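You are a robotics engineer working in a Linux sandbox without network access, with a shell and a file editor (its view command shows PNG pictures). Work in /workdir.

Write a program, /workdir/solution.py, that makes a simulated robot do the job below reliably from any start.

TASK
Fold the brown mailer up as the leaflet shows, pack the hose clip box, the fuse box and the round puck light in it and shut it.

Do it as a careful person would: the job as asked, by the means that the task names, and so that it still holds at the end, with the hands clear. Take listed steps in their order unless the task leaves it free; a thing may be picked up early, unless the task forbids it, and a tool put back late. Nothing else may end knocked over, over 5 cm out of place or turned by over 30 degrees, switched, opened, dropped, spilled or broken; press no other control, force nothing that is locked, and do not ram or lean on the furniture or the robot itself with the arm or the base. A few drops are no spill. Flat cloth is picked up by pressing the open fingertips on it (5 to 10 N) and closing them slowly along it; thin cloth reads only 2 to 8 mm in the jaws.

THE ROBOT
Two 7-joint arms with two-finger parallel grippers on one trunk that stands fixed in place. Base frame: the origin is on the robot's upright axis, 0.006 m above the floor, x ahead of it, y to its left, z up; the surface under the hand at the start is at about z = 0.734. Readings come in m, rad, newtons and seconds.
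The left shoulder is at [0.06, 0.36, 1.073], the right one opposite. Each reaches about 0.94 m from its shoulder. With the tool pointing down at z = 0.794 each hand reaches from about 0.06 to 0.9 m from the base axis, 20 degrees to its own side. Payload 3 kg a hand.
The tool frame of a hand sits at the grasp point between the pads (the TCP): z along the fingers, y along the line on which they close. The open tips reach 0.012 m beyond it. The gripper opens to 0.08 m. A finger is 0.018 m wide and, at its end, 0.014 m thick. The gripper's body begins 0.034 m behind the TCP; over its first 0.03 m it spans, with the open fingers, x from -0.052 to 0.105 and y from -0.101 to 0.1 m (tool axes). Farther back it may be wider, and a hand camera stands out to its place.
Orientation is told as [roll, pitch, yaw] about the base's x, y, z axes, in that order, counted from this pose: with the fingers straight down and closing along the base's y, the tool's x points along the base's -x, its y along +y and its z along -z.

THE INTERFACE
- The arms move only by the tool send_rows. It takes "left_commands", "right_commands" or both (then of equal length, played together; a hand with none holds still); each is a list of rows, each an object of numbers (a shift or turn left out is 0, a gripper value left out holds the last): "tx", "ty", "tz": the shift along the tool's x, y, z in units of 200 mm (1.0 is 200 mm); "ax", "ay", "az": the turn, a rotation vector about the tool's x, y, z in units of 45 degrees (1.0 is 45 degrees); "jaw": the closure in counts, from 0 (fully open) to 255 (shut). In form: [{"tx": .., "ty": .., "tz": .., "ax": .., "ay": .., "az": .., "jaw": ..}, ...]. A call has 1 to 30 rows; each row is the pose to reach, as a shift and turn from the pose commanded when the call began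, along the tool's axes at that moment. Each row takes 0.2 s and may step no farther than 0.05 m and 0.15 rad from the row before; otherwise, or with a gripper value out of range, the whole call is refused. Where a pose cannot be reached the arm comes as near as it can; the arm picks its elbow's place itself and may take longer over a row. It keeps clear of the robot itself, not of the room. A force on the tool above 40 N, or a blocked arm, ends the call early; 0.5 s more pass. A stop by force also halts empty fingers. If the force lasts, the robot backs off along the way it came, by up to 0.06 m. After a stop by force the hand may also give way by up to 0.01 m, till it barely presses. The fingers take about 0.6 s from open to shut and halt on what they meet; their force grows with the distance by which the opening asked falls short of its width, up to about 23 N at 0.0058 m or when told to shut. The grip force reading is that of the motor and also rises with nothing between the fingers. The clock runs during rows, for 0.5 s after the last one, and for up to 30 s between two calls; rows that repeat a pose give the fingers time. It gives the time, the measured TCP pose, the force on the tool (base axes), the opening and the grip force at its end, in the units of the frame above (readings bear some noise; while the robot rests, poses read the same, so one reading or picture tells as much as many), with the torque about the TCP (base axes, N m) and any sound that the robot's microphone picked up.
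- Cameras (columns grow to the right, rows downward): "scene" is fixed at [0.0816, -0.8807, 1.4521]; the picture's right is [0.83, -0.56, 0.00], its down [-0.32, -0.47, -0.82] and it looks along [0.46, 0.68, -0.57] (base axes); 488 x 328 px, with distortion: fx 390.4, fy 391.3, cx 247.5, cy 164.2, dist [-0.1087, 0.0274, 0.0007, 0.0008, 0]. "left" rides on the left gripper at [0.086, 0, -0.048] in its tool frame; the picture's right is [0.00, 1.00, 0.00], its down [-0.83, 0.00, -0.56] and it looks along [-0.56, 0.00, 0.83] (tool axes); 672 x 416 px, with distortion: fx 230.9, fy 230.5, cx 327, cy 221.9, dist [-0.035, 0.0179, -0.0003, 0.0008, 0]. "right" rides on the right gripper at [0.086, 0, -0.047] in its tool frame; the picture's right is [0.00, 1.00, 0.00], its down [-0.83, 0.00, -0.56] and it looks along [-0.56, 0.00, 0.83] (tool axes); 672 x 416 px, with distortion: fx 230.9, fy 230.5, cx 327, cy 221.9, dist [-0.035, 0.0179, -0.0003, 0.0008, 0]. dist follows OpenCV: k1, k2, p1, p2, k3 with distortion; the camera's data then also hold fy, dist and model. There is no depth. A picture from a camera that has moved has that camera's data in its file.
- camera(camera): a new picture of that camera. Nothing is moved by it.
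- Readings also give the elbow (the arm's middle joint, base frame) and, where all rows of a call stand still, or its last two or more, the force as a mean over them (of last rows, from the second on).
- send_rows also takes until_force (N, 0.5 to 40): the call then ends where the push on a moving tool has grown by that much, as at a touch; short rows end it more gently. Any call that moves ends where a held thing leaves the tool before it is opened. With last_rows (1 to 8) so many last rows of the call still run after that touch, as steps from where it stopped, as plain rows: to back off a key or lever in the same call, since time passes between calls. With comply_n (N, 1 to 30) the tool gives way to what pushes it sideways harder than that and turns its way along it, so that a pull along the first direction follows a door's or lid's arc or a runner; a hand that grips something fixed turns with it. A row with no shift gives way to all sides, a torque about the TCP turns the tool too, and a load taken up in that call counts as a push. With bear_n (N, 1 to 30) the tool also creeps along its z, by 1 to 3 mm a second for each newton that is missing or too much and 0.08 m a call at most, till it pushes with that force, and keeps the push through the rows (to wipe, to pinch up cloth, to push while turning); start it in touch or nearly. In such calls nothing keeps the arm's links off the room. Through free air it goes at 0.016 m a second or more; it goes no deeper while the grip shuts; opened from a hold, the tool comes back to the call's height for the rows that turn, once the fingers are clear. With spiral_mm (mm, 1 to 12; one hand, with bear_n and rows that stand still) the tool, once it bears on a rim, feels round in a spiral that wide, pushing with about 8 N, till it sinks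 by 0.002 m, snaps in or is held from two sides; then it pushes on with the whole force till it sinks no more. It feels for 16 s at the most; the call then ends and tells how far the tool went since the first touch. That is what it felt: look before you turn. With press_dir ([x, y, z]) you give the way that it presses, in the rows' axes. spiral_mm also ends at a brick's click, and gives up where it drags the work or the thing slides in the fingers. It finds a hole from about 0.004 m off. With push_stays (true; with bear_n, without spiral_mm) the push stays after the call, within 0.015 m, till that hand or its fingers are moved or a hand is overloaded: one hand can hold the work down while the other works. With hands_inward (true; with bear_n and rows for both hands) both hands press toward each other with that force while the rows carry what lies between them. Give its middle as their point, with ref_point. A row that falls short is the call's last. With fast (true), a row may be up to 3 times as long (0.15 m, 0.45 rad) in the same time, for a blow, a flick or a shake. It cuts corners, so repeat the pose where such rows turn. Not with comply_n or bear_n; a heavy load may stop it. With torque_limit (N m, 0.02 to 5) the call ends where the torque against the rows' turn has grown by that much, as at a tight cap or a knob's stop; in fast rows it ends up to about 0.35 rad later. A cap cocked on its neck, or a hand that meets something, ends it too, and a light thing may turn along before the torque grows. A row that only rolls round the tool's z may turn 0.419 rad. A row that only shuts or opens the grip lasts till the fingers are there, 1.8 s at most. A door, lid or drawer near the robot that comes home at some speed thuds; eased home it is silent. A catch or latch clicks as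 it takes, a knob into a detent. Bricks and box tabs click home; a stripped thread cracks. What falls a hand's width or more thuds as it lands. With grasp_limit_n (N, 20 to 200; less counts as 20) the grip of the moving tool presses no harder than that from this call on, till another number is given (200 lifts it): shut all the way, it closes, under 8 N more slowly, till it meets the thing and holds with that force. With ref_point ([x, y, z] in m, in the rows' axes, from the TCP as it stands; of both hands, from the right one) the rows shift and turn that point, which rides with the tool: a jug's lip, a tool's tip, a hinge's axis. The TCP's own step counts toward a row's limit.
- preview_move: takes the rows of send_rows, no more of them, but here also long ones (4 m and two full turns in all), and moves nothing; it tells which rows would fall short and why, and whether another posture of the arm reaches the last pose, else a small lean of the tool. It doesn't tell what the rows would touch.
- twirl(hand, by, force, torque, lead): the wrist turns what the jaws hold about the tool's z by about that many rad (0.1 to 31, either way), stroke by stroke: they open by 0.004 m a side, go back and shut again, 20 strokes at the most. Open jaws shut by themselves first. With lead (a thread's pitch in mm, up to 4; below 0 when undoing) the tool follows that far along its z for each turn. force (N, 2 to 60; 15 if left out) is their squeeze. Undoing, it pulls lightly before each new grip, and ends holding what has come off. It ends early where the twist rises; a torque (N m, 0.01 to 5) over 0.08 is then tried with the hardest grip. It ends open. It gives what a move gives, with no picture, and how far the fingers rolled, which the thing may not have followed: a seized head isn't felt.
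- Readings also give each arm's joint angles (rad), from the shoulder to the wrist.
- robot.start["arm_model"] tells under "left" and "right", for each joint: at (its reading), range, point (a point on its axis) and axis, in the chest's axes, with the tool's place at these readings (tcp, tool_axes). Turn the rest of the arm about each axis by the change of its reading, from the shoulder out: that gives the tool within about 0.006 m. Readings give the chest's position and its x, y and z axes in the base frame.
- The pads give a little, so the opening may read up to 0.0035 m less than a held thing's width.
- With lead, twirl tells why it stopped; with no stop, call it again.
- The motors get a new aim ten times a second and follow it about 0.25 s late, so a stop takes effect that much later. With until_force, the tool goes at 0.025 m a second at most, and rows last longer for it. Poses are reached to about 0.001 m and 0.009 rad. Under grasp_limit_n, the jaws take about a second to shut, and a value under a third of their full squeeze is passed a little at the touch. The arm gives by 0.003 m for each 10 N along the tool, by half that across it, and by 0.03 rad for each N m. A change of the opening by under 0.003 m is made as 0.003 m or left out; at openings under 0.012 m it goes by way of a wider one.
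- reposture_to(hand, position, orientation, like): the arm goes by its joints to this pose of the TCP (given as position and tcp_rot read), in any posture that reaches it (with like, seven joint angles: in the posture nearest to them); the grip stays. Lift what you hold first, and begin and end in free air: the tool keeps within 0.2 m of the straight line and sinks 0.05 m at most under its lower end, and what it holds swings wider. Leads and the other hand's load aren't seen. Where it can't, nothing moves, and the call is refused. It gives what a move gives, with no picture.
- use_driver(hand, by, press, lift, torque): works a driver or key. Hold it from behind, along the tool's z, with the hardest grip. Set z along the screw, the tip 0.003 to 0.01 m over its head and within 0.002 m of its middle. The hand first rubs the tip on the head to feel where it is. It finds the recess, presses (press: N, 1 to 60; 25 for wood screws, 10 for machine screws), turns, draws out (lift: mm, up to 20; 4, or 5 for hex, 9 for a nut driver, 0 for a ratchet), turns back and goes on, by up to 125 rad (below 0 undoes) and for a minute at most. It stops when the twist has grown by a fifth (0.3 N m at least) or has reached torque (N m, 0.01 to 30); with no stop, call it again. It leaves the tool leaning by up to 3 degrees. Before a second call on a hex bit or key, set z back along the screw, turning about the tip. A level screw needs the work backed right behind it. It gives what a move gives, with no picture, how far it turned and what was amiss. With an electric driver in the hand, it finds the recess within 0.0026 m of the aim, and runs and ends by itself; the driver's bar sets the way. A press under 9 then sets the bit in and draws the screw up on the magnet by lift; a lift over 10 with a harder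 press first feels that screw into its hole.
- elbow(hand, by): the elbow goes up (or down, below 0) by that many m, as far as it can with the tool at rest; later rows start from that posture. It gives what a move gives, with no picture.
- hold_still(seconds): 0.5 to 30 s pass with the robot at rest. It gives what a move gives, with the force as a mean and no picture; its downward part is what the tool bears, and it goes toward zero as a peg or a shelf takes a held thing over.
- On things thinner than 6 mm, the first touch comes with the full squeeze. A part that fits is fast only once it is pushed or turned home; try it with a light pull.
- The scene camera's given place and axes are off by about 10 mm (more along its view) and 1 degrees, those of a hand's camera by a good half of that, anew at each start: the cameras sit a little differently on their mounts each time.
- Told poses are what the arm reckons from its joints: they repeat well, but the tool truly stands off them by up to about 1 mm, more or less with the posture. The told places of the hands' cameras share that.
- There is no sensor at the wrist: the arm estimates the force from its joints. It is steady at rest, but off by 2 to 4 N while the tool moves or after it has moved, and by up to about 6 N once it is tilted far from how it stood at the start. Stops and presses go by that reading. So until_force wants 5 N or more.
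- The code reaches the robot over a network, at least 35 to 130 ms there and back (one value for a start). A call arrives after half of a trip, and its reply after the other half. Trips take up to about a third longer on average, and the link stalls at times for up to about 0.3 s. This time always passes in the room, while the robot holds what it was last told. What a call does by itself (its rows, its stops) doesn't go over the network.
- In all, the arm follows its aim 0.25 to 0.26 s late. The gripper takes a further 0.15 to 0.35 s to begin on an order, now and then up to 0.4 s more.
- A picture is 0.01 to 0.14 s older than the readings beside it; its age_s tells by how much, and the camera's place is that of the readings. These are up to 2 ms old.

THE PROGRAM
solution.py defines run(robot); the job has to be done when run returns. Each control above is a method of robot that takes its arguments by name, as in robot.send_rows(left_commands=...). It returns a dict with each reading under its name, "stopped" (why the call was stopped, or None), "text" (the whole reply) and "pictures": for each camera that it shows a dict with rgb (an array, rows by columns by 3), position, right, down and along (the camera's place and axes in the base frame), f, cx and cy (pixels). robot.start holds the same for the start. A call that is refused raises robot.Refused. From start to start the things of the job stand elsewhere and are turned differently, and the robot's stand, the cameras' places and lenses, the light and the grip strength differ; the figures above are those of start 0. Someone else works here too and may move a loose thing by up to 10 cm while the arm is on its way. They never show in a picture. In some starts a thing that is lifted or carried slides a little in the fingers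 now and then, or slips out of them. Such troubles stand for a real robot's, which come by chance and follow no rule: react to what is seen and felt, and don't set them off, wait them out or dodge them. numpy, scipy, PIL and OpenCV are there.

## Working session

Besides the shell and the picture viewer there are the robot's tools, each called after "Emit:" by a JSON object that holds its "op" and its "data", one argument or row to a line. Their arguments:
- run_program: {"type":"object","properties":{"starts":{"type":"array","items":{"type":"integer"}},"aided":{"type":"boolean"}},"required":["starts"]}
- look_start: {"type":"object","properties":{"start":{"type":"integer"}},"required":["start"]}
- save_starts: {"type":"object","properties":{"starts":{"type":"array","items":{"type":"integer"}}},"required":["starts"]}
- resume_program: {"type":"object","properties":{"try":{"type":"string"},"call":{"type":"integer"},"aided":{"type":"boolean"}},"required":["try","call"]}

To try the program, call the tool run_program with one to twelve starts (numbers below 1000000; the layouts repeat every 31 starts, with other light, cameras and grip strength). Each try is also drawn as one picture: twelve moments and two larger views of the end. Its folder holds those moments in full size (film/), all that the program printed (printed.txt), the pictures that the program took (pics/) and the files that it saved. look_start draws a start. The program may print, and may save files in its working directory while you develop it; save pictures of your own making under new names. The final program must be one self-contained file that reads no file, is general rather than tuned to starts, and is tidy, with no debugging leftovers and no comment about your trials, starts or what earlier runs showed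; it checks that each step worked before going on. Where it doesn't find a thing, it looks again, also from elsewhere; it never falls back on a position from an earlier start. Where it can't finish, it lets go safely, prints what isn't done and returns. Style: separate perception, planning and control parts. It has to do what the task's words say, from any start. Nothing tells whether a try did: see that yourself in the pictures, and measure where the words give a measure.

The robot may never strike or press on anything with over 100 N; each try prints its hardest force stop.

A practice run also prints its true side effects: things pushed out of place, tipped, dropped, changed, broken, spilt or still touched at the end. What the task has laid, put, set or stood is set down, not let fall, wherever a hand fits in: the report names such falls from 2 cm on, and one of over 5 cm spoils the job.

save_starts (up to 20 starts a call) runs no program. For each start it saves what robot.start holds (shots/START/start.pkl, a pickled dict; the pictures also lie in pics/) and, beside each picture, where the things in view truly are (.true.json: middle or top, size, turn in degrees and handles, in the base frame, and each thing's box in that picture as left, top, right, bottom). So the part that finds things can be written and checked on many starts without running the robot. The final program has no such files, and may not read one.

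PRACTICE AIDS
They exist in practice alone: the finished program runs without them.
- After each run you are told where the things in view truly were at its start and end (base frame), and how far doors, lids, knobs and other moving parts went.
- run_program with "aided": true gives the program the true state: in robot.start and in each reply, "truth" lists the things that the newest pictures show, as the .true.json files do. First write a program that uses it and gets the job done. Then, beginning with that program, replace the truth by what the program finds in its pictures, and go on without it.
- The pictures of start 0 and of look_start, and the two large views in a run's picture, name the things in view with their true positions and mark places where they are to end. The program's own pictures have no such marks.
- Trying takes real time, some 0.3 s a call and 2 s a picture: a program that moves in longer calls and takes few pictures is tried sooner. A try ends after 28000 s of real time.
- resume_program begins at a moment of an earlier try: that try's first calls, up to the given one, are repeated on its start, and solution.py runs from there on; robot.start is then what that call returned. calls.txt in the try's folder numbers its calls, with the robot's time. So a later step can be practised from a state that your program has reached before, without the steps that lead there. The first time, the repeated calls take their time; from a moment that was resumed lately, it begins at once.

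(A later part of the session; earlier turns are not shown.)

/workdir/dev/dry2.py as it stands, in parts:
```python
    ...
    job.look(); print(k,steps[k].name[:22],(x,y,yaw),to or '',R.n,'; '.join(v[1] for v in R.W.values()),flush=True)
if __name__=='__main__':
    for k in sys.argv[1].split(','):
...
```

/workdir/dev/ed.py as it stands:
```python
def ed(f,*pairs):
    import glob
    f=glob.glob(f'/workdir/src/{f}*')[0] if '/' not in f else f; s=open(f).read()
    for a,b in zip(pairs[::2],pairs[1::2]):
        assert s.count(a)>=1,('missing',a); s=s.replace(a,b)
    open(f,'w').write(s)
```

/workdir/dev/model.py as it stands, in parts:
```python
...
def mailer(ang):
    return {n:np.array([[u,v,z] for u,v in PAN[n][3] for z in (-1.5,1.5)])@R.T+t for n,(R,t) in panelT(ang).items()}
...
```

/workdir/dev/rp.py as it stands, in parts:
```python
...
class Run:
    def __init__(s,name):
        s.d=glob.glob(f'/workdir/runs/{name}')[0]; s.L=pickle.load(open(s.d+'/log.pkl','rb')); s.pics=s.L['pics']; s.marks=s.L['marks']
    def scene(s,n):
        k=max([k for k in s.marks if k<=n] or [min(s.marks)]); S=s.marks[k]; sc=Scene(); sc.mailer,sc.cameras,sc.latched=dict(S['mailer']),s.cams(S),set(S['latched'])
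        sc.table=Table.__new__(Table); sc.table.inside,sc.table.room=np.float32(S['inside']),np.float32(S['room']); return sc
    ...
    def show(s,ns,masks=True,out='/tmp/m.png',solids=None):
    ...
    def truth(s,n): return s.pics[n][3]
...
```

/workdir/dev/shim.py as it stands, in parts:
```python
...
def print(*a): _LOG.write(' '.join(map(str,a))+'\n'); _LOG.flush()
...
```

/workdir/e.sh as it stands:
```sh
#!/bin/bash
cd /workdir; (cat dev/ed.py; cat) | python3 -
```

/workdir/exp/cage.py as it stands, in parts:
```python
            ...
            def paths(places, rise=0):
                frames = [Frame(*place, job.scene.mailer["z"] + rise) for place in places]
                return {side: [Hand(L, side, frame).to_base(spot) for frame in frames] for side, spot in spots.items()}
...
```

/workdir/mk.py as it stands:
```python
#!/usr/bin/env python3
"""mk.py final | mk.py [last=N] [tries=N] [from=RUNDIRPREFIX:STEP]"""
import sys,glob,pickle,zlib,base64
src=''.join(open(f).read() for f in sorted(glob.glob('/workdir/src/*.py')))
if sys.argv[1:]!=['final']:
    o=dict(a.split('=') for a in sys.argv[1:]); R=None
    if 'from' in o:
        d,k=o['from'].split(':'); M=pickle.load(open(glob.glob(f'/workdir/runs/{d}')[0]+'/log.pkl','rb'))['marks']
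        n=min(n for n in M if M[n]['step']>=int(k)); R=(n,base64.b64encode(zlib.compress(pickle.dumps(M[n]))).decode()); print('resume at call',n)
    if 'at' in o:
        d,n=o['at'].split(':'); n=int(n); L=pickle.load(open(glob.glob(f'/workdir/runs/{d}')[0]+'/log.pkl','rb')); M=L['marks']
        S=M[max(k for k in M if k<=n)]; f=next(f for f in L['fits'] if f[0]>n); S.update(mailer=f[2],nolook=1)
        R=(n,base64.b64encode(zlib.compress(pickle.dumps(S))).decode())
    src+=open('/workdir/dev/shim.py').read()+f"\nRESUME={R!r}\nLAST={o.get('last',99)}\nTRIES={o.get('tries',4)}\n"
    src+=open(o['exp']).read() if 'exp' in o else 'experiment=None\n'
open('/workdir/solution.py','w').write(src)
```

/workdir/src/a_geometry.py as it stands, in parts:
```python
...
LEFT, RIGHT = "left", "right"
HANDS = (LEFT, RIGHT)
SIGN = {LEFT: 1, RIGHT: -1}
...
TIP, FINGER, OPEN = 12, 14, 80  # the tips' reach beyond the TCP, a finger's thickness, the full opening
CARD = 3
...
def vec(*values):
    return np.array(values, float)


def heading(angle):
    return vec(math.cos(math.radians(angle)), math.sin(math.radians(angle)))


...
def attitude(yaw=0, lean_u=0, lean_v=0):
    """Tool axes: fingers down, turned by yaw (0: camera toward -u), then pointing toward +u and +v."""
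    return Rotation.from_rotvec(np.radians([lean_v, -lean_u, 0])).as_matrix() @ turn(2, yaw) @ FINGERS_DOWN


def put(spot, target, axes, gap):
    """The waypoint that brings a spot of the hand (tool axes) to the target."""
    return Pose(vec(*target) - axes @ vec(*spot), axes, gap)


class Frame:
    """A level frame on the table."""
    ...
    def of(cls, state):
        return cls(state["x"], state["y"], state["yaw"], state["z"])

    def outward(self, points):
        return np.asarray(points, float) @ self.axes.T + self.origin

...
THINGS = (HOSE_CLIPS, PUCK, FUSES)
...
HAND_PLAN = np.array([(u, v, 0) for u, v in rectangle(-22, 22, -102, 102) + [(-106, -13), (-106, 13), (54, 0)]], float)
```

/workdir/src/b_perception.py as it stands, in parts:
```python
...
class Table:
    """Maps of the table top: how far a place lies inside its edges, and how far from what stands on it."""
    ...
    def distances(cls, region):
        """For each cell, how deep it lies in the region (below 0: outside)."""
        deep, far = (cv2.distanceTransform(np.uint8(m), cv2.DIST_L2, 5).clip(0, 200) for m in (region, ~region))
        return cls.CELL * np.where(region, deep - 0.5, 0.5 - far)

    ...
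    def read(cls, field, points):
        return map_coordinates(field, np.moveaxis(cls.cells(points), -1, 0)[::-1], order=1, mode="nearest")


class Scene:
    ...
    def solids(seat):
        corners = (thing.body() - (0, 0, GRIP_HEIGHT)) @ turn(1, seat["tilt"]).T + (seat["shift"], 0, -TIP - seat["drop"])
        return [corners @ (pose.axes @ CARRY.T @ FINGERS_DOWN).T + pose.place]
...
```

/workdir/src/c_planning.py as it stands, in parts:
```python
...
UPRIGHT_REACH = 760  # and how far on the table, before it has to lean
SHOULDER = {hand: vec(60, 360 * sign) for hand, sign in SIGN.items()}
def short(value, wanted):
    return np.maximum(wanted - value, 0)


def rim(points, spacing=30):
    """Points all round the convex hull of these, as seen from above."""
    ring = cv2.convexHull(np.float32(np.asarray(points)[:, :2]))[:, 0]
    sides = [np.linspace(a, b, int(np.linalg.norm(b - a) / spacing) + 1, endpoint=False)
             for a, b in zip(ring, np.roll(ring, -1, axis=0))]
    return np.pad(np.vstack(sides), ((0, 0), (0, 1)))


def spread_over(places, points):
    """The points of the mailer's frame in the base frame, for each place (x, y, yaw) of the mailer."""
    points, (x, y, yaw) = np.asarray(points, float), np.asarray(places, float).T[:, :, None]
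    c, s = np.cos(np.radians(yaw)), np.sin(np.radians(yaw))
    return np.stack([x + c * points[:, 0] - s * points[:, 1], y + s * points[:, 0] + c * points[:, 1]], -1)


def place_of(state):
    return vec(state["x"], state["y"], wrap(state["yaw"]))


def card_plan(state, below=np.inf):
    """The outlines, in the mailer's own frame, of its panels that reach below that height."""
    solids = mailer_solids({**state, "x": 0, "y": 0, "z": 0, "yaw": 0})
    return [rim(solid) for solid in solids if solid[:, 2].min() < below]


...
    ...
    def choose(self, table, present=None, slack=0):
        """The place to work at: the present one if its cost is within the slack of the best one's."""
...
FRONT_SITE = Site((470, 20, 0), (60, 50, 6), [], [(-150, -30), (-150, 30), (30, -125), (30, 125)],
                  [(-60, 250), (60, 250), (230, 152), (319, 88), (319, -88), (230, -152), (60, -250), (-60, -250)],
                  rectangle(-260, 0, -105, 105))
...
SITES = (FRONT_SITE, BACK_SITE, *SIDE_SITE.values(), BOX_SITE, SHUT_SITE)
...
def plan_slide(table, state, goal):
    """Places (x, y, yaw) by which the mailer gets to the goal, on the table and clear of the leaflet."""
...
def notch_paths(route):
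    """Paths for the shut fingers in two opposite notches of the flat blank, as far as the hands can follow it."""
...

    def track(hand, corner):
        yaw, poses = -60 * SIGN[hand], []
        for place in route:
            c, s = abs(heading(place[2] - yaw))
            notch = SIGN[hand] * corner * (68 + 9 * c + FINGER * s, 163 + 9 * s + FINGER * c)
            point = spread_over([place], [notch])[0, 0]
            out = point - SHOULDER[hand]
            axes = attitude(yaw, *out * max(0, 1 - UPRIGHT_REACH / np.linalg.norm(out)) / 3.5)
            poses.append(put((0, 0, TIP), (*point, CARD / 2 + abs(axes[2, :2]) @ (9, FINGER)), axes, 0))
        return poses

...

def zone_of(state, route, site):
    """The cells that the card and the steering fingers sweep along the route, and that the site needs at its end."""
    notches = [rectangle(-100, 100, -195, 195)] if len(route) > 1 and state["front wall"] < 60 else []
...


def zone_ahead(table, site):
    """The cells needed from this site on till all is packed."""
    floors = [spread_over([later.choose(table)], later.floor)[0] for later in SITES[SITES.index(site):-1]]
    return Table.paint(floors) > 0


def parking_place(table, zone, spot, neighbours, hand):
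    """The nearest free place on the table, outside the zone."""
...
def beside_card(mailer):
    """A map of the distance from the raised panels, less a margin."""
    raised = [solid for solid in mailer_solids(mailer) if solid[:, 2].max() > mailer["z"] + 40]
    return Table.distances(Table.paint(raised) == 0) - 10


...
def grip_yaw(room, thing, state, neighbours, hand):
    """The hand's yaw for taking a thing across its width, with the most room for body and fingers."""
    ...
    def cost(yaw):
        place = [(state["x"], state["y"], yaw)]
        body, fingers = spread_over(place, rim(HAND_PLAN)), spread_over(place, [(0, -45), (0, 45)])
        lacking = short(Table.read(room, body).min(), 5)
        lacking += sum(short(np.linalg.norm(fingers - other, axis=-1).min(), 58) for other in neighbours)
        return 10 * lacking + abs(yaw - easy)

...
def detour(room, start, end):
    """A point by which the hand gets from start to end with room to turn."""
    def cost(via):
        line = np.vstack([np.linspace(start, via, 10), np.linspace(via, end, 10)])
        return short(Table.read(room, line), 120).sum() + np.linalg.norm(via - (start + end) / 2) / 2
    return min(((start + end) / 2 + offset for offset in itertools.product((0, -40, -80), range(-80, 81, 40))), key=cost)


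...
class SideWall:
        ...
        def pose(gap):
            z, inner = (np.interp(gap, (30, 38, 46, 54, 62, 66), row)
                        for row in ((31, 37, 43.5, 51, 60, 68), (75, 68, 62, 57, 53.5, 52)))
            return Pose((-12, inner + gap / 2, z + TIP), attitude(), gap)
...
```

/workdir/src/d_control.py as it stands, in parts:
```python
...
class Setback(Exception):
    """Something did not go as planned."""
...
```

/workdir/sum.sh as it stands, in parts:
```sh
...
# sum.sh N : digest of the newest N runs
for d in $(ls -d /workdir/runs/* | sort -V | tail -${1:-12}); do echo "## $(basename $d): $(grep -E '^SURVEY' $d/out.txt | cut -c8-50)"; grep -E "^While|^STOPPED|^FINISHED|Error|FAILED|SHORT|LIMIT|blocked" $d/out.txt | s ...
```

```bash
cd /workdir && cat > /tmp/a.py <<'E'
exec(open('/workdir/dev/rp.py').read())
r=Run('075_start337'); sc=r.scene(0); m=sc.mailer; T=sc.table
p=Frame.of(m).outward(vec(-78,-178,0)); hp=spread_over([(*p[:2],60)],rim(HAND_PLAN))[0]
print(p,Table.read(T.room,p[None]),Table.read(T.room,hp).min())
for n in (25,293): print(r.truth(n).get('mailer leaflet'))
r.show([63],masks=False,solids=[np.c_[hp,np.full(len(hp),m['z'])]])
E
python3 /tmp/a.py | cut -c1-200
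```

```text
[ 633.  -228.   732.5] [26.2] -49.08365
None
None
```

View /tmp/m.png

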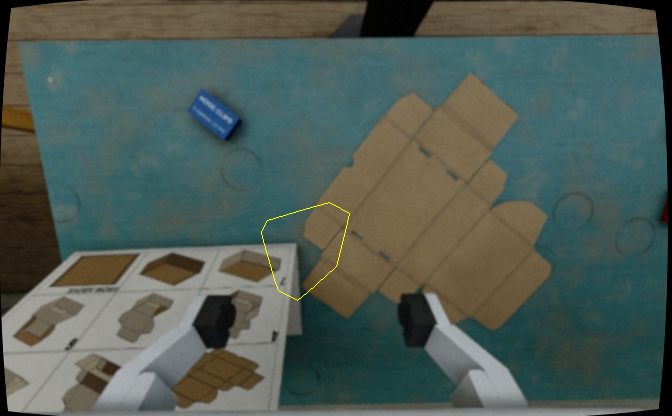

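```bash
cd /workdir && ./e.sh <<'E'
ed('c','def notch_paths(route):','def notch_paths(table, route):',
'''        yaw, poses = -60 * SIGN[hand], []
''','''        yaw, poses = STEERING_YAW * SIGN[hand], []
''','''    options = []
''','''    def room(hand, path):
        places = [(*pose.place[:2], STEERING_YAW * SIGN[hand]) for pose in path]
        return Table.read(table.room, spread_over(places, rim(HAND_PLAN))).min(1)

    options = []
''','''        count = np.cumprod((spans > 70) & (reach.max(0) < 835)).sum()
''','''        clear = np.min([room(hand, paths[hand]) for hand in HANDS], axis=0) > -10
        count = np.cumprod((spans > 70) & (reach.max(0) < 835) & clear).sum()
''','''NOTCH_PLAY = 5''','''STEERING_YAW = -60
NOTCH_PLAY = 5''')
ed('e','''notch_paths(route)
''','''notch_paths(self.scene.table, route)
        if not paths[LEFT]:
            raise Setback("there is no room to steer the blank")
''')
E
cat > dev/park.py <<'E'
exec(open('/workdir/dev/rp.py').read())
import os
def layouts():
    seen=set()
    for d in sorted(glob.glob('/workdir/runs/*'))[::-1]:
        st=int(d.split('start')[1])
        if st%31 in seen or not os.path.exists(d+'/log.pkl'): continue
        try: r=Run(d[14:])
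        except Exception: continue
        if not r.pics or min(r.pics)>5 or not r.marks or not r.truth(min(r.pics)): continue
        seen.add(st%31); sc=r.scene(0); tr={}
        for n in sorted(r.pics)[:10]: tr.update(r.truth(n))
        yield st%31,sc.table,sc.mailer,{t:dict(x=1000*tr[t.name]['centre'][0],y=1000*tr[t.name]['centre'][1],yaw=tr[t.name]['yaw'],z=sc.mailer['z'],oversize=0) for t in THINGS}
def hr(T,pts,yaw): return Table.read(T.room,spread_over([(*p,yaw) for p in pts],rim(HAND_PLAN))).min()
if __name__=='__main__':
  for k,T,m,th in layouts():
    o=f'{k} {place_of(m).round()}'; slack=15
    for it in range(14):
        p=place_of(m); g=FRONT_SITE.choose(T,p,slack); route=p[None] if g is p else plan_slide(T,m,g)
        z=zone_of(m,route,FRONT_SITE)|zone_ahead(T,FRONT_SITE); c=Table.distances(~z)
        way=[t for t,s in th.items() if Table.read(c,rim(t.solids(s)[0],10)).min()<12]
        if way:
            t=way[0]; s=th[t]; h=LEFT if s['y']>m['y'] else RIGHT; a=place_of(s)[:2]; nb=[place_of(v)[:2] for j,v in th.items() if j!=t]
            yaw=grip_yaw(T.room,t,s,nb,h); q=parking_place(T,z,a,nb,h); s.update(x=q[0],y=q[1]); via=detour(T.room,a,q)
            w=hr(T,[*np.linspace(a,via,8),*np.linspace(via,q,8)],yaw); o+=f' {t.colour[0]}'+(f'({hr(T,[a],yaw):.0f},{w:.0f})' if w<15 else '')
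        elif g is p: break
        else:
            slack*=1.6; P=notch_paths(T,route); n=len(P[LEFT])
            if not n: o+=' STUCK'; break
            w=min(hr(T,[x.place[:2] for x in P[h]],-60*SIGN[h]) for h in HANDS); cw=Table.read(T.room,spread_over(route[:n],np.vstack(card_plan(m)))).min()
            o+=f' S{n}/{len(route)+1}'+(f'(h{w:.0f} c{cw:.0f})' if min(w,cw)<15 else ''); m.update(zip(('x','y','yaw'),route[min(n,len(route))-1]))
    for i,S in enumerate(SITES):
        w=Table.read(T.room,spread_over([S.choose(T)],rim(S.hands))).min(); o+=f' site{i}:{w:.0f}' if w<12 else ''
    for t,s in th.items():
        h=LEFT if s['y']>0 else RIGHT; w=hr(T,[place_of(s)[:2]],grip_yaw(T.room,t,s,[],h)); o+=f' pack {t.colour}:{w:.0f}' if w<15 else ''
    print(o.replace('. ',' ').replace('.]',']'))
E
python3 dev/park.py | sort -n
```

```text
0 [379  10  -0] w r S10/10
1 [536   5 -14] b(3,3) w S6/6 pack blue:14
2 [537 -95  26] w r S12/12(h6 c19)
3 [ 608   48 -138] w r S3/30(h13 c7) S13/31(h-8 c22) S18/18
4 [ 509   -1 -128] w r S12/29(h-10 c36) S16/16(h12 c26) pack blue:-13
5 [427 -82 -22] w r S12/12
6 [423   1  28] b w r S8/8
7 [452  47 -32] b w S8/8
8 [461  24  -4] w r S6/6 pack blue:-17
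9 [541 -21  28] w r S8/8
10 [600 112 -64] w r S18/18(h41 c0)
11 [ 628   99 -100] b w S22/22
12 [485 154   8] b(-8,-8) w S6/6
13 [510  85   4] b S8/8
14 [ 605 -193  -15] w r S18/18
15 [ 389 -156   24] w r S16/16
16 [545  14 -13] w S6/6
17 [502  32   4] w r S6/6
18 [ 490 -200   -2] w r(287,3) S18/18(h-3 c54) pack red:3
19 [640  76 -82] b w r S19/19
20 [457 -98   1] w r S10/10(h49 c2)
21 [567 174  39] b S16/16
22 [ 584   63 -131] w r S11/25(h12 c56) S16/16
23 [539  14  16] r S10/10(h78 c2)
24 [453  71 -18] b r S8/8
25 [377  35 -10] b r S8/8(h-9 c55)
26 [629  40 160] b w r S7/30 S9/24 S2/16(h-6 c72) S1/16(h-6 c72) S1/16(h-6 c72) S1/16(h-6 c72) S1/16(h-6 c72) S1/16(h-6 c72) S1/16(h-6 c72) S1/16(h-6 c72)
27 [539 -58  52] w r S15/15(h22 c1)
28 [526 -32 -11] w r S8/8
29 [389  10  14] w r S8/8(h56 c1)
30 [544  86 -91] b w S19/19
```

```bash
cd /workdir && python3 - <<'E'
import re
p='/workdir/src/c_planning.py'; s=open(p).read()
a=s.index('    def track(hand, corner):'); b=s.index('def zone_of(')
s=s[:a]+'''    def track(hand, corner, yaw):
        poses = []
        for place in route:
            c, s = abs(heading(place[2] - yaw))
            notch = SIGN[hand] * corner * (68 + 9 * c + FINGER * s, 163 + 9 * s + FINGER * c)
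            point = spread_over([place], [notch])[0, 0]
            out = point - SHOULDER[hand]
            if np.linalg.norm(out) > 835 or hand_room(table.room, point, yaw) < -5:
                break
            axes = attitude(yaw, *out * max(0, 1 - UPRIGHT_REACH / np.linalg.norm(out)) / 3.5)
            poses.append(put((0, 0, TIP), (*point, CARD / 2 + abs(axes[2, :2]) @ (9, FINGER)), axes, 0))
        return poses

    options = []
    for corner in itertools.product((1, -1), repeat=2):
        paths = {hand: max((track(hand, vec(*corner), sign * yaw) for yaw in (-60, -30, -90, 0)), key=len)
                 for hand, sign in SIGN.items()}
        spans = vec(*(left.place[1] - right.place[1] for left, right in zip(*paths.values())))
        count = np.cumprod(spans > 70).sum()
        upright = count > 3 and all(np.linalg.norm(paths[hand][0].place[:2] - SHOULDER[hand]) < UPRIGHT_REACH + 15
                                    for hand in HANDS)
        options.append(((upright, count, spans[:count].sum()), {hand: path[:count] for hand, path in paths.items()}))
    return max(options, key=lambda option: option[0])[1]


'''+s[b:]
s=s.replace('STEERING_YAW = -60\n','')
s=s.replace('''def place_of(state):''','''def hand_room(room, spot, yaw):
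    """The least value of a map under a hand that stands over the spot."""
    return Table.read(room, spread_over([(*spot[:2], yaw)], rim(HAND_PLAN, 15))).min()


def place_of(state):''')
s=s.replace('''        place = [(state["x"], state["y"], yaw)]
        body, fingers = spread_over(place, rim(HAND_PLAN)), spread_over(place, [(0, -45), (0, 45)])
        lacking = short(Table.read(room, body).min(), 5)
''','''        fingers = spread_over([(state["x"], state["y"], yaw)], [(0, -45), (0, 45)])
        lacking = short(hand_room(room, place_of(state), yaw), 5)
''')
open(p,'w').write(s)
E
./e.sh <<'E'
ed('e','Table.read(beside_card(mailer), spread_over([(*hover.place[:2], yaw)], rim(HAND_PLAN, 10))).min() < -5','hand_room(beside_card(mailer), hover.place, yaw) < -5')
ed('c','(8.7, 9.6, 8.1, 9.2, 8.4, 7.5)','(9.2, 9.6, 8.5, 9.4, 8.0, 9.9, 8.8)')
E
sed -i 's/w=min(hr(T,\[x.place\[:2\] for x in P\[h\]\],-60\*SIGN\[h\]) for h in HANDS)/Y={h:round(math.degrees(math.atan2(-P[h][0].axes[1,0],-P[h][0].axes[0,0]))) for h in HANDS}; o+=str(list(Y.values())) if list(Y.values())!=[-60,60] else ""; w=min(hr(T,[x.place[:2] for x in P[h]],Y[h]) for h in HANDS)/' dev/park.py
python3 dev/park.py | sort -n | grep "(h\|\[.*\[\|STUCK"
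cat > dev/leaf.py <<'E'
import pickle,glob,sys,numpy as np
for d in sorted(glob.glob('/workdir/runs/'+sys.argv[1])):
    try: L=pickle.load(open(d+'/log.pkl','rb'))['log']
    except Exception: continue
    P=[(e['n'],1000*np.array(t['centre']),t['yaw']) for e in L for t in e.get('truth',[]) if t['name']=='mailer leaflet']
    J=[(b[0],round(float(np.linalg.norm(a[1]-b[1])),1)) for a,b in zip(P,P[1:]) if np.linalg.norm(a[1]-b[1])>0.5]
    print(d[23:],len(P),J[:6] or '',end='; ')
E
python3 dev/leaf.py '0[67]*'
```

```text
2 [537 -95  26] w r S12/12(h6 c19)
3 [ 608   48 -138] w r[-60, 0] S13/30(h23 c7) S19/19
10 [600 112 -64] w r S18/18(h41 c0)
18 [ 490 -200   -2] w r(287,3) S18/18(h-3 c54) pack red:3
20 [457 -98   1] w r S10/10(h49 c2)
22 [ 584   63 -131] w r S11/25(h12 c56) S16/16
23 [539  14  16] r S10/10(h78 c2)
25 [377  35 -10] b r[-60, 0] S8/8
26 [629  40 160] b w r[-60, 30] S15/30[-60, 90] S16/16(h-4 c32)
27 [539 -58  52] w r S15/15(h22 c1)
29 [389  10  14] w r S8/8(h56 c1)
4 0 ; 4 0 ; 4 0 ; 0 102 ; 10 11 ; 11 0 ; 3 14 ; 4 91 [(74, 2.8)]; 6 47 ; 1 83 ; 10 14 ; 104 19 ; 14 35 [(73, 2.0)]; 20 146 ; 26 77 [(113, 7.1)]; 29 146 ; 6 52 ; 20 0 ; 20 0 ; 6 0 ; 10 21 ; 104 41 ; 20 140 ; 26 67 [(132, 4.1)]; 29 140 ; 6 24 ; 312 40 ; 315 29 ; 317 32 ; 319 5 ; 321 20 ; 322 6 ; 325 41 ; 326 5 ; 322 17 ; 323 62 ; 325 94 ; 326 5 ; 327 0 ; 328 44 ; 329 43 ; 331 3 ; 332 5 ; 333 49 ; 334 11 ; 335 126 ; 334 0 ; 311 102 ; 313 5 ; 318 127 ; 337 167 [(76, 27.2), (94, 13.2), (112, 5.1), (131, 1.0), (150, 2.0), (169, 1.0)]; 338 38 ; 340 34 ; 
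```

```bash
cd /workdir && wc -l src/*.py && ./mk.py tries=3 && head -c 600 solution.py && ls runs | tail -8
```

```text
  165 src/a_geometry.py
  361 src/b_perception.py
  434 src/c_planning.py
  199 src/d_control.py
  548 src/e_job.py
 1707 total
"""Fold a roll-end mailer, pack three things in it and shut it.

Lengths are in mm and angles in degrees. The mailer's frame lies on the table under the middle of its
base: u points toward the lid, v to the left, z up.
"""
import itertools
import math
import re
from collections import namedtuple
from functools import partial

import cv2
import numpy as np
from scipy.ndimage import map_coordinates
from scipy.spatial.transform import Rotation

# ======================================================================================================
# Geometry: the mailer, the things to pack, the h073_start335
074_start334
075_start311
075_start313
075_start318
075_start337
075_start338
075_start340
```

```bash
cd /workdir && cat src/c_planning.py
```

```text
# ======================================================================================================
# Planning: where to work, and the hands' paths (in the mailer's frame, for its left side)
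# ======================================================================================================

CRUISE = 340  # a height that clears the raised lid and the leaflet
CRUISE_REACH = 715  # how far from its shoulder a hand gets at that height
UPRIGHT_REACH = 760  # and how far on the table, before it has to lean
SHOULDER = {hand: vec(60, 360 * sign) for hand, sign in SIGN.items()}


def short(value, wanted):
    return np.maximum(wanted - value, 0)


def rim(points, spacing=30):
    """Points all round the convex hull of these, as seen from above."""
    ring = cv2.convexHull(np.float32(np.asarray(points)[:, :2]))[:, 0]
    sides = [np.linspace(a, b, int(np.linalg.norm(b - a) / spacing) + 1, endpoint=False)
             for a, b in zip(ring, np.roll(ring, -1, axis=0))]
    return np.pad(np.vstack(sides), ((0, 0), (0, 1)))


def spread_over(places, points):
    """The points of the mailer's frame in the base frame, for each place (x, y, yaw) of the mailer."""
    points, (x, y, yaw) = np.asarray(points, float), np.asarray(places, float).T[:, :, None]
    c, s = np.cos(np.radians(yaw)), np.sin(np.radians(yaw))
    return np.stack([x + c * points[:, 0] - s * points[:, 1], y + s * points[:, 0] + c * points[:, 1]], -1)


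def hand_room(room, spot, yaw):
    """The least value of a map under a hand that stands over the spot."""
    return Table.read(room, spread_over([(*spot[:2], yaw)], rim(HAND_PLAN, 15))).min()


def place_of(state):
    return vec(state["x"], state["y"], wrap(state["yaw"]))


def card_plan(state, below=np.inf):
    """The outlines, in the mailer's own frame, of its panels that reach below that height."""
    solids = mailer_solids({**state, "x": 0, "y": 0, "z": 0, "yaw": 0})
    return [rim(solid) for solid in solids if solid[:, 2].min() < below]


class Site(namedtuple("Site", "home leeway wrists rests hands floor")):
    """What a step asks of the mailer's place: the best one (x, y, yaw) and how far off it may be, where the
    wrists have to reach, what must lie on the table, the room for the hands, and where no loose thing may lie."""

    def cost(self, table, places):
        cost = 10 * (((places - self.home) / self.leeway) ** 2).sum(1)
        for hand, *spot in self.wrists:
            reach = np.linalg.norm(spread_over(places, [spot])[:, 0] - SHOULDER[hand], axis=1)
            cost += 3 * (short(reach, 335) + short(795, reach))
        cost += 3 * short(Table.read(table.inside, spread_over(places, self.rests)).min(1), 12)
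        return cost + 5 * short(Table.read(table.room, spread_over(places, rim(self.hands))).min(1), 20)

    def choose(self, table, present=None, slack=0):
        """The place to work at: the present one if its cost is within the slack of the best one's."""
        offsets = list(itertools.product(range(-100, 101, 10), range(-140, 281, 20), range(-20, 21, 5)))
        places = self.home + np.array(offsets, float)
        costs = self.cost(table, places)
        if present is not None and self.cost(table, present[None])[0] < costs.min() + slack:
            return present
        return places[costs.argmin()]

    def mirrored(self):
        def flip(points):
            return [(u, -v) for u, v in points]
        wrists = [(OTHER[hand], u, -v) for hand, u, v in self.wrists]
        return Site(self.home, self.leeway, wrists, flip(self.rests), flip(self.hands), flip(self.floor))


# Within this outline a hand can't get at a loose thing once the walls and the lid stand.
BESIDE_WALLS = [(u, s * v) for u, v in ((-140, 150), (-64, 250), (150, 230), (190, 150)) for s in (1, -1)]
FRONT_SITE = Site((470, 20, 0), (60, 50, 6), [], [(-150, -30), (-150, 30), (30, -125), (30, 125)],
                  [(-60, 250), (60, 250), (230, 152), (319, 88), (319, -88), (230, -152), (60, -250), (-60, -250)],
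                  rectangle(-260, 0, -105, 105))
BACK_SITE = Site((450, 40, 0), (40, 70, 8), [(LEFT, 315, 20), (RIGHT, 0, -250)], [(-63, -224), (-30, 100)],
                 [(-100, -340), (20, -340), (105, -250), (300, -100), (450, -30), (450, 90), (60, 250)],
                 BESIDE_WALLS + [(250, -152), (319, -88), (365, 0), (365, 70), (250, 152)])
LEFT_SITE = Site((540, 0, 0), (40, 70, 6), [(LEFT, -31, 301), (RIGHT, -65, -130)], [(-64, -100), (-45, 275)],
                 [(-60, -250), (60, -250), (170, -150), (290, 40), (170, 350), (0, 405), (-60, 405)],
                 BESIDE_WALLS + [(-45, 350), (90, 350)])
SIDE_SITE = {LEFT: LEFT_SITE, RIGHT: LEFT_SITE.mirrored()}
BOX_SITE = Site((540, 0, 0), (40, 70, 6), [(LEFT, 70, 0), (RIGHT, 70, 0)], rectangle(-64, 64, -103, 103),
                [(-60, -370), (30, -370), (150, -260), (150, 260), (30, 370), (-60, 370)], BESIDE_WALLS)
SHUT_SITE = Site((510, -10, 90), (40, 60, 6), [(LEFT, 300, 0), (RIGHT, 110, 0)], rectangle(-85, 85, -103, 103),
                 [(-190, -70), (-190, 110), (340, 105), (340, -105), (-64, -105)], rectangle(-85, 260, -103, 103))
SITES = (FRONT_SITE, BACK_SITE, *SIDE_SITE.values(), BOX_SITE, SHUT_SITE)
NOTCH_PLAY = 5  # by which the blank lags behind the fingers that steer it
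HUB = (20, 0)  # round this point of the blank, card reaches at least 135 mm in all directions


def plan_slide(table, state, goal):
    """Places (x, y, yaw) by which the mailer gets to the goal, on the table and clear of the leaflet."""
    start, card = place_of(state), np.vstack(card_plan(state))
    least = min(25, Table.read(table.room, spread_over([start, goal], card)).min() - 2)
    best = (np.inf, None)
    for total in {wrap(goal[2] - start[2] + bias) - bias for bias in (-40, 40)}:
        end = vec(goal[0], goal[1], start[2] + total)
        for dx, dy, part in itertools.product(range(-80, 121, 40), range(-80, 201, 40), (0, 0.5, 1)):
            via = vec(*((start + end)[:2] / 2 + (dx, dy)), start[2] + part * total)
            lengths = [np.linalg.norm((via - other) * (1, 1, 2.3)) for other in (start, end)]
            route = np.vstack([np.linspace(start, via, int(lengths[0] / 15) + 1, endpoint=False),
                               np.linspace(via, end, int(lengths[1] / 15) + 2)])
            swept = spread_over(route, card)
            lacking = (short(Table.read(table.room, swept).min(), least) + short(swept[..., 0].min(), 200) / 3
                       + short(Table.read(table.inside, spread_over(route, [HUB])).min(), 100) / 3)
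            best = min(best, (sum(lengths) + 20 * lacking, route), key=lambda option: option[0])
    return best[1]


def notch_paths(table, route):
    """Paths for the shut fingers in two opposite notches of the flat blank, as far as the hands can follow it."""
    last_step = route[-1] - route[-2]
    route = np.vstack([route, route[-1] + NOTCH_PLAY * last_step / max(np.linalg.norm(last_step * (1, 1, 3.4)), 1)])

    def track(hand, corner, yaw):
        poses = []
        for place in route:
            c, s = abs(heading(place[2] - yaw))
            notch = SIGN[hand] * corner * (68 + 9 * c + FINGER * s, 163 + 9 * s + FINGER * c)
            point = spread_over([place], [notch])[0, 0]
            out = point - SHOULDER[hand]
            if np.linalg.norm(out) > 835 or hand_room(table.room, point, yaw) < -5:
                break
            axes = attitude(yaw, *out * max(0, 1 - UPRIGHT_REACH / np.linalg.norm(out)) / 3.5)
            poses.append(put((0, 0, TIP), (*point, CARD / 2 + abs(axes[2, :2]) @ (9, FINGER)), axes, 0))
        return poses

    options = []
    for corner in itertools.product((1, -1), repeat=2):
        paths = {hand: max((track(hand, vec(*corner), sign * yaw) for yaw in (-60, -30, -90, 0)), key=len)
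                 for hand, sign in SIGN.items()}
        spans = vec(*(left.place[1] - right.place[1] for left, right in zip(*paths.values())))
        count = np.cumprod(spans > 70).sum()
        upright = count > 3 and all(np.linalg.norm(paths[hand][0].place[:2] - SHOULDER[hand]) < UPRIGHT_REACH + 15
                                    for hand in HANDS)
        options.append(((upright, count, spans[:count].sum()), {hand: path[:count] for hand, path in paths.items()}))
    return max(options, key=lambda option: option[0])[1]


def zone_of(state, route, site):
    """The cells that the card and the steering fingers sweep along the route, and that the site needs at its end."""
    notches = [rectangle(-100, 100, -195, 195)] if len(route) > 1 and state["front wall"] < 60 else []
    shapes = [shape for part in card_plan(state, 30) + notches for shape in spread_over(route, part)]
    return Table.paint([*shapes, *spread_over(route[-1:], site.floor)]) > 0


def zone_ahead(table, site):
    """The cells needed from this site on till all is packed."""
    floors = [spread_over([later.choose(table)], later.floor)[0] for later in SITES[SITES.index(site):-1]]
    return Table.paint(floors) > 0


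def parking_place(table, zone, spot, neighbours, hand):
    """The nearest free place on the table, outside the zone."""
    grid = Table.GRID[..., :2]
    reach = np.linalg.norm(grid - SHOULDER[hand], axis=-1)
    lacking = (2 * short(Table.distances(~zone), 70) + 3 * short(table.inside, 65) + short(table.room, 115)
               + short(reach, 350) + short(730, reach)
               + sum(short(np.linalg.norm(grid - other, axis=-1), 115) for other in neighbours))
    return grid.reshape(-1, 2)[(np.linalg.norm(grid - spot, axis=-1) + 20 * lacking).argmin()]


def beside_card(mailer):
    """A map of the distance from the raised panels, less a margin."""
    raised = [solid for solid in mailer_solids(mailer) if solid[:, 2].max() > mailer["z"] + 40]
    return Table.distances(Table.paint(raised) == 0) - 10


def headroom(table, mailer):
    """A map of the distance from all that stands up: the leaflet and the raised panels."""
    return np.minimum(table.room, beside_card(mailer))


def retreat(table, mailer, spot):
    """A place for the mailer near its present one that leaves a hand room over the spot."""
    places = place_of(mailer) + list(itertools.product(range(-120, 121, 20), range(-160, 161, 20), [0]))
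    gaps = np.linalg.norm(spread_over(places, np.vstack(card_plan(mailer))) - spot, axis=-1).min(1)
    return places[(BOX_SITE.cost(table, places) + 3 * short(gaps, 130)).argmin()]


def grip_yaw(room, thing, state, neighbours, hand):
    """The hand's yaw for taking a thing across its width, with the most room for body and fingers."""
    easy = -20 * SIGN[hand]

    def cost(yaw):
        fingers = spread_over([(state["x"], state["y"], yaw)], [(0, -45), (0, 45)])
        lacking = short(hand_room(room, place_of(state), yaw), 5)
        lacking += sum(short(np.linalg.norm(fingers - other, axis=-1).min(), 58) for other in neighbours)
        return 10 * lacking + abs(yaw - easy)

    yaws = range(-240, 241, 20) if thing.round else [wrap(state["yaw"], 180) + extra for extra in (-180, 0, 180)]
    return min((yaw for yaw in yaws if -190 < yaw * SIGN[hand] < 65), key=cost)


def detour(room, start, end):
    """A point by which the hand gets from start to end with room to turn."""
    def cost(via):
        line = np.vstack([np.linspace(start, via, 10), np.linspace(via, end, 10)])
        return short(Table.read(room, line), 120).sum() + np.linalg.norm(via - (start + end) / 2) / 2
    return min(((start + end) / 2 + offset for offset in itertools.product((0, -40, -80), range(-80, 81, 40))), key=cost)


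def spine(back, lid, tuck, along):
    """(u, z) of the outer face, this far along back wall, lid and tuck when their creases are so bent."""
    point, angle = vec(64, CARD / 2), 0
    for length, bend in ((68, back), (124.7, lid), (np.inf, tuck)):
        angle += bend
        point = point + min(along, length) * heading(angle)
        along -= length
        if along <= 0:
            break
    return point + CARD / 2 * heading(angle - 90)


def flank(outer, top, inner, along):
    """(v, z) of the inner wall's outer face, this far along it, when the side's creases are so bent."""
    point = vec(103.4, CARD / 2) + 67.9 * heading(outer) + 6.7 * heading(outer + top)
    return point + along * heading(outer + top + inner) + CARD / 2 * heading(outer + top + inner - 90)


class FrontWall:
    """A fingertip's outer edge, set by angle and radius about the front crease."""

    SPOT = (0, OPEN / 2 + FINGER, TIP)
    HOLD = Pose((32, -68, 21), attitude(180, -20), OPEN)

    @classmethod
    def at(cls, angle, radius, v=-20, rise=0):
        out, up = radius * heading(angle)
        return put(cls.SPOT, (-64 - out, v, up + rise), attitude(-90), OPEN)

    @staticmethod
    def grip(bend, v, lean, short_by=0):
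        """The helper's pose with the wall between its pads."""
        tilt = turn(1, bend - 90)
        return put((0, 0, short_by), (-64, v, 0) + tilt @ (-0.5, 0, 54), tilt @ attitude(-90, 0, lean), None)

    @classmethod
    def lift(cls):
        return [cls.at(a, 61.5 + a / 25) for a in range(3, 46, 3)]

    @classmethod
    def overfold(cls):
        """Begins a little further in, because lifting the edge pushes the blank along."""
        rising = [cls.at(a, 67, 92, min(a, 60) / 9 - 17) for a in (15, *range(20, 91, 10))]
        return ([pose._replace(place=pose.place + (3, 0, 0)) for pose in rising]
                + [cls.at(a, 56, 92, 1) for a in np.linspace(100, 149, 6)])

    @classmethod
    def leave(cls):
        return [cls.at(a, 58, 92, 2) for a in range(140, 89, -10)] + [Pose((-150, 92, 72)), Pose((-150, 110, 130))]


class BackWall:
    """Back wall, lid and tuck are raised as one, by a fingertip behind the slightly bent tuck."""

    SPOT = (0, -FINGER, TIP)
    HOLD_LID = Pose((190, -55, 21), attitude(90, 0, 8), OPEN)
    HOLD_SIDE = Pose((0, -215, 21), attitude(90, 0, 10), OPEN)

    @staticmethod
    def at(point, v=20, lean=8, gap=0):
        return put((0, -FINGER - gap / 2, TIP), (point[0], v, max(point[1], 0)), attitude(-90, lean), gap)

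    @classmethod
    def tuck_edge(cls, angle, radius, rise=0):
        return cls.at((256.7, rise) + radius * heading(angle), v=55)

    @classmethod
    def take_up(cls):
        return [cls.at(np.maximum(spine(0, 0, tuck, 255) - (2, 17.5), 1.5)) for tuck in (18, 23, 28, 32)]

    @classmethod
    def raise_up(cls):
        def low(angle):
            flex = min(angle, 22)
            return cls.at(spine(angle, 0.72 * flex, 32 - 0.2 * flex, 255) - (2, 17.5))
        return ([low(a) for a in (1, 2, 3, *range(4, 23, 2), *range(25, 51, 5))]
                + [cls.at(spine(a, 15.8, 24, 235), lean=max(0, 18 - a / 5)) for a in range(55, 101, 5)]
                + [cls.over(a, 235, 0) for a in range(105, 136, 5)])

    @classmethod
    def over(cls, angle, along, gap=OPEN):
        lid, tuck = 4 + 11 * max(along - 68, 0) / along, 20 + max(along - 193, 0) / 5.25
        return cls.at(spine(angle, lid, tuck, along) + (0, 0.5), lean=0, gap=gap)

    @classmethod
    def slide_down(cls):
        return [cls.over(135, d) for d in (200, 185, 150)] + [cls.over(136, d) for d in (120, 90, 70, 54)]

    @classmethod
    def nudge(cls, angle, load=0):
        return cls.at(spine(angle, 9 * load, 21 + 5 * load, 232), v=50, lean=0)


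def fork(bend, back, hinge, table):
    """A flap on the upright back wall or lid, led round between the slightly open fingers."""
    yaw, lean_u, lean_v, radius, height, gap = (np.interp(bend, table[0], row) for row in table[1:])
    (c, s), (across, up) = heading(bend), heading(back)
    depth = radius * s - CARD / 2 * c
    point = (64 + height * across - depth * up, hinge + radius * c + CARD / 2 * s, CARD / 2 + height * up + depth * across)
    return put((-9, gap / 2, TIP), point, attitude(yaw, max(0, lean_u - 0.8 * (88 - back)), lean_v), gap)


def back_ear(bend, back):
    return fork(bend, back, 100, [[-10, 20, 40, 55, 70, 90, 110, 150],
                                  [-96, -85, -70, -50, -28, -5, 0, 0],
                                  [1, 1, 1, 3, 5, 8, 12, 19],
                                  [-25, -25, -22, -18, -12, -8, -6, -6],
                                  [46, 46, 46, 46, 44, 42, 42, 43],
                                  [21, 21, 27, 33, 41, 46, 47, 47],
                                  [64, 45, 26, 26, 26, 26, 26, 26]])


def wing(bend):
    return fork(bend, 89, 92, [[-10, 20, 40, 55, 70, 90, 110, 135, 162],
                               [-96, -85, -70, -50, -28, -5, 0, 0, 0],
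                               [-1, -1, -1, 1, 4, 7, 12, 18, 29],
                               [-28, -28, -26, -22, -15, -8, -6, -6, -6],
                               [48, 48, 48, 48, 48, 48, 48, 48, 49],
                               [144, 144, 148, 152, 154, 154, 152, 148, 144],
                               [40, 32, 24, 24, 24, 24, 24, 24, 24]])


def front_ear(bend):
    """The shut fingers behind the front ear: with one corner up to 90 degrees, then with the other."""
    radius, (c, s) = np.interp(bend, [0, 90, 90.1, 130], [46, 55, 38, 48]), heading(bend)
    point = (-64 + radius * s - CARD / 2 * c, 100 + radius * c + CARD / 2 * s, 42)
    return put((-9 if bend <= 90 else 9, -FINGER, TIP), point, attitude(0, 0, -5), 0)


class SideWall:
    """The inner wall is bent up first; a fingertip on it then rolls the whole side over the ears."""

    GAP = 66
    PINCHES = (9.2, 9.6, 8.5, 9.4, 8.0, 9.9, 8.8)  # openings that may hold the tabs over their slots, by the grip's strength
    SPOT = (0, -GAP / 2 - FINGER, TIP)

    @classmethod
    def at(cls, point, u=-31):
        return put(cls.SPOT, (u, point[0], max(point[1], 0)), attitude(), cls.GAP)

    @classmethod
    def edge(cls, angle, radius, rise=0):
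        return cls.at((175, rise) + radius * heading(angle))

    @classmethod
    def face(cls, outer, top, inner, along):
        return cls.at(flank(outer, top, inner, along), u=-12)

    @classmethod
    def roll(cls):
        """Ends by drawing the wall inward, so that it stands upright wherever the fingertip took hold."""
        return ([cls.face(a, 9, max(84, 95 - a / 3), 52) for a in (*range(5, 46, 8), *range(50, 91, 8))]
                + [cls.at((38, 73.5), u=-12)])

    @staticmethod
    def push_up():
        """For a rolled side that has sprung back: the outer finger, held lower than the inner one, sets it upright."""
        return [put((0, gap / 2, TIP), (-12, v, z), attitude(0, 0, lean), gap)
                for v, z, lean, gap in ((185, 110, -30, 70), (175, 44, -30, 70), (106, 48, -30, 70), (108, 52, 0, 54))]

    @staticmethod
    def turn_down(first_gap):
        """The inner finger leads the wall down into the box while the outer one closes in on the outer wall."""
        def pose(gap):
            z, inner = (np.interp(gap, (30, 38, 46, 54, 62, 66), row)
                        for row in ((31, 37, 43.5, 51, 60, 68), (75, 68, 62, 57, 53.5, 52)))
            return Pose((-12, inner + gap / 2, z + TIP), attitude(), gap)
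        return [pose(gap) for gap in range(66, 29, -4) if gap < first_gap + 2]

    @staticmethod
    def astride(gap, v=None, z=42):
        return Pose((-12, min(100, 105 - gap / 2) if v is None else v, z), attitude(), gap)


class Lid:
    """The hand that bends the tuck and steers it in behind the front wall, and the one that backs the box."""

    CREASE = 192.7  # the tuck's crease, along back wall and lid

    @staticmethod
    def point(lid, tuck, along, rise=0):
        u, z = spine(89.5, lid, tuck, along)
        return vec(u, 0, z + rise)

    @classmethod
    def palm(cls, tuck, rise=0):
        return put((0, -29, -34), cls.point(0, tuck, 255, rise), attitude(-90, max(0, tuck - 85)), OPEN)

    @classmethod
    def front_tip(cls, lid, tuck, rise=0):
        """One fingertip on the tuck, the other just behind the lid."""
        lean, gap = np.interp(lid, (22, 34, 50, 60), (-10, -2, 14, 24)), 45
        outer = FINGER if lid + tuck - lean < 90 else 0
        target = cls.point(lid, tuck, cls.CREASE + 35 + outer, rise)
        return put((0, -gap / 2 - outer, TIP), target, attitude(-90, lean), gap)

    @classmethod
    def swing(cls, start):
        """The push on the tuck holds the box down while the lid's crease gives."""
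        stages = [(2, 65), (5, 80), (10, 90), (16, 95), (22, 95), (28, 92), (34, 87), (40, 82), (45, 78)]
        return [cls.front_tip(*stage) for stage in stages if stage[0] > start] + [cls.front_tip(max(start, 50), 75)]

    @classmethod
    def both_tips(cls, lid, tuck):
        front, rear = cls.point(lid, tuck, cls.CREASE + 35), cls.point(lid, tuck, cls.CREASE - 38)
        du, _, dz = rear - front
        return put((0, 0, TIP), (front + rear) / 2, attitude(-90, math.degrees(math.atan2(dz, du))), math.hypot(du, dz))

    @classmethod
    def rear_tip(cls, lid, lean, gap=58):
        return put((0, gap / 2, TIP), cls.point(lid, 0, cls.CREASE - 38), attitude(-90, lean), gap)

    @staticmethod
    def backstop(u, z=45):
        return put((-9, 0, TIP), (u, 0, z), attitude(180, -38), OPEN)


# Each thing's place across the box, and the lean with which the hand's body fits between the side walls.
SLOTS = {HOSE_CLIPS: (-50, -15), PUCK: (49, 15), FUSES: (-3, 0)}


def slot_pose(thing):
    v, lean = SLOTS[thing]
    upright, tilted = abs(heading(lean))
    z = CARD + 1 + GRIP_HEIGHT * upright + thing.width / 2 * tilted if lean else 26.5
    pose = put((0, 0, TIP), (0, v, z), attitude(0, 0, lean), None)
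    return pose._replace(axes=pose.axes @ CARRY)
```

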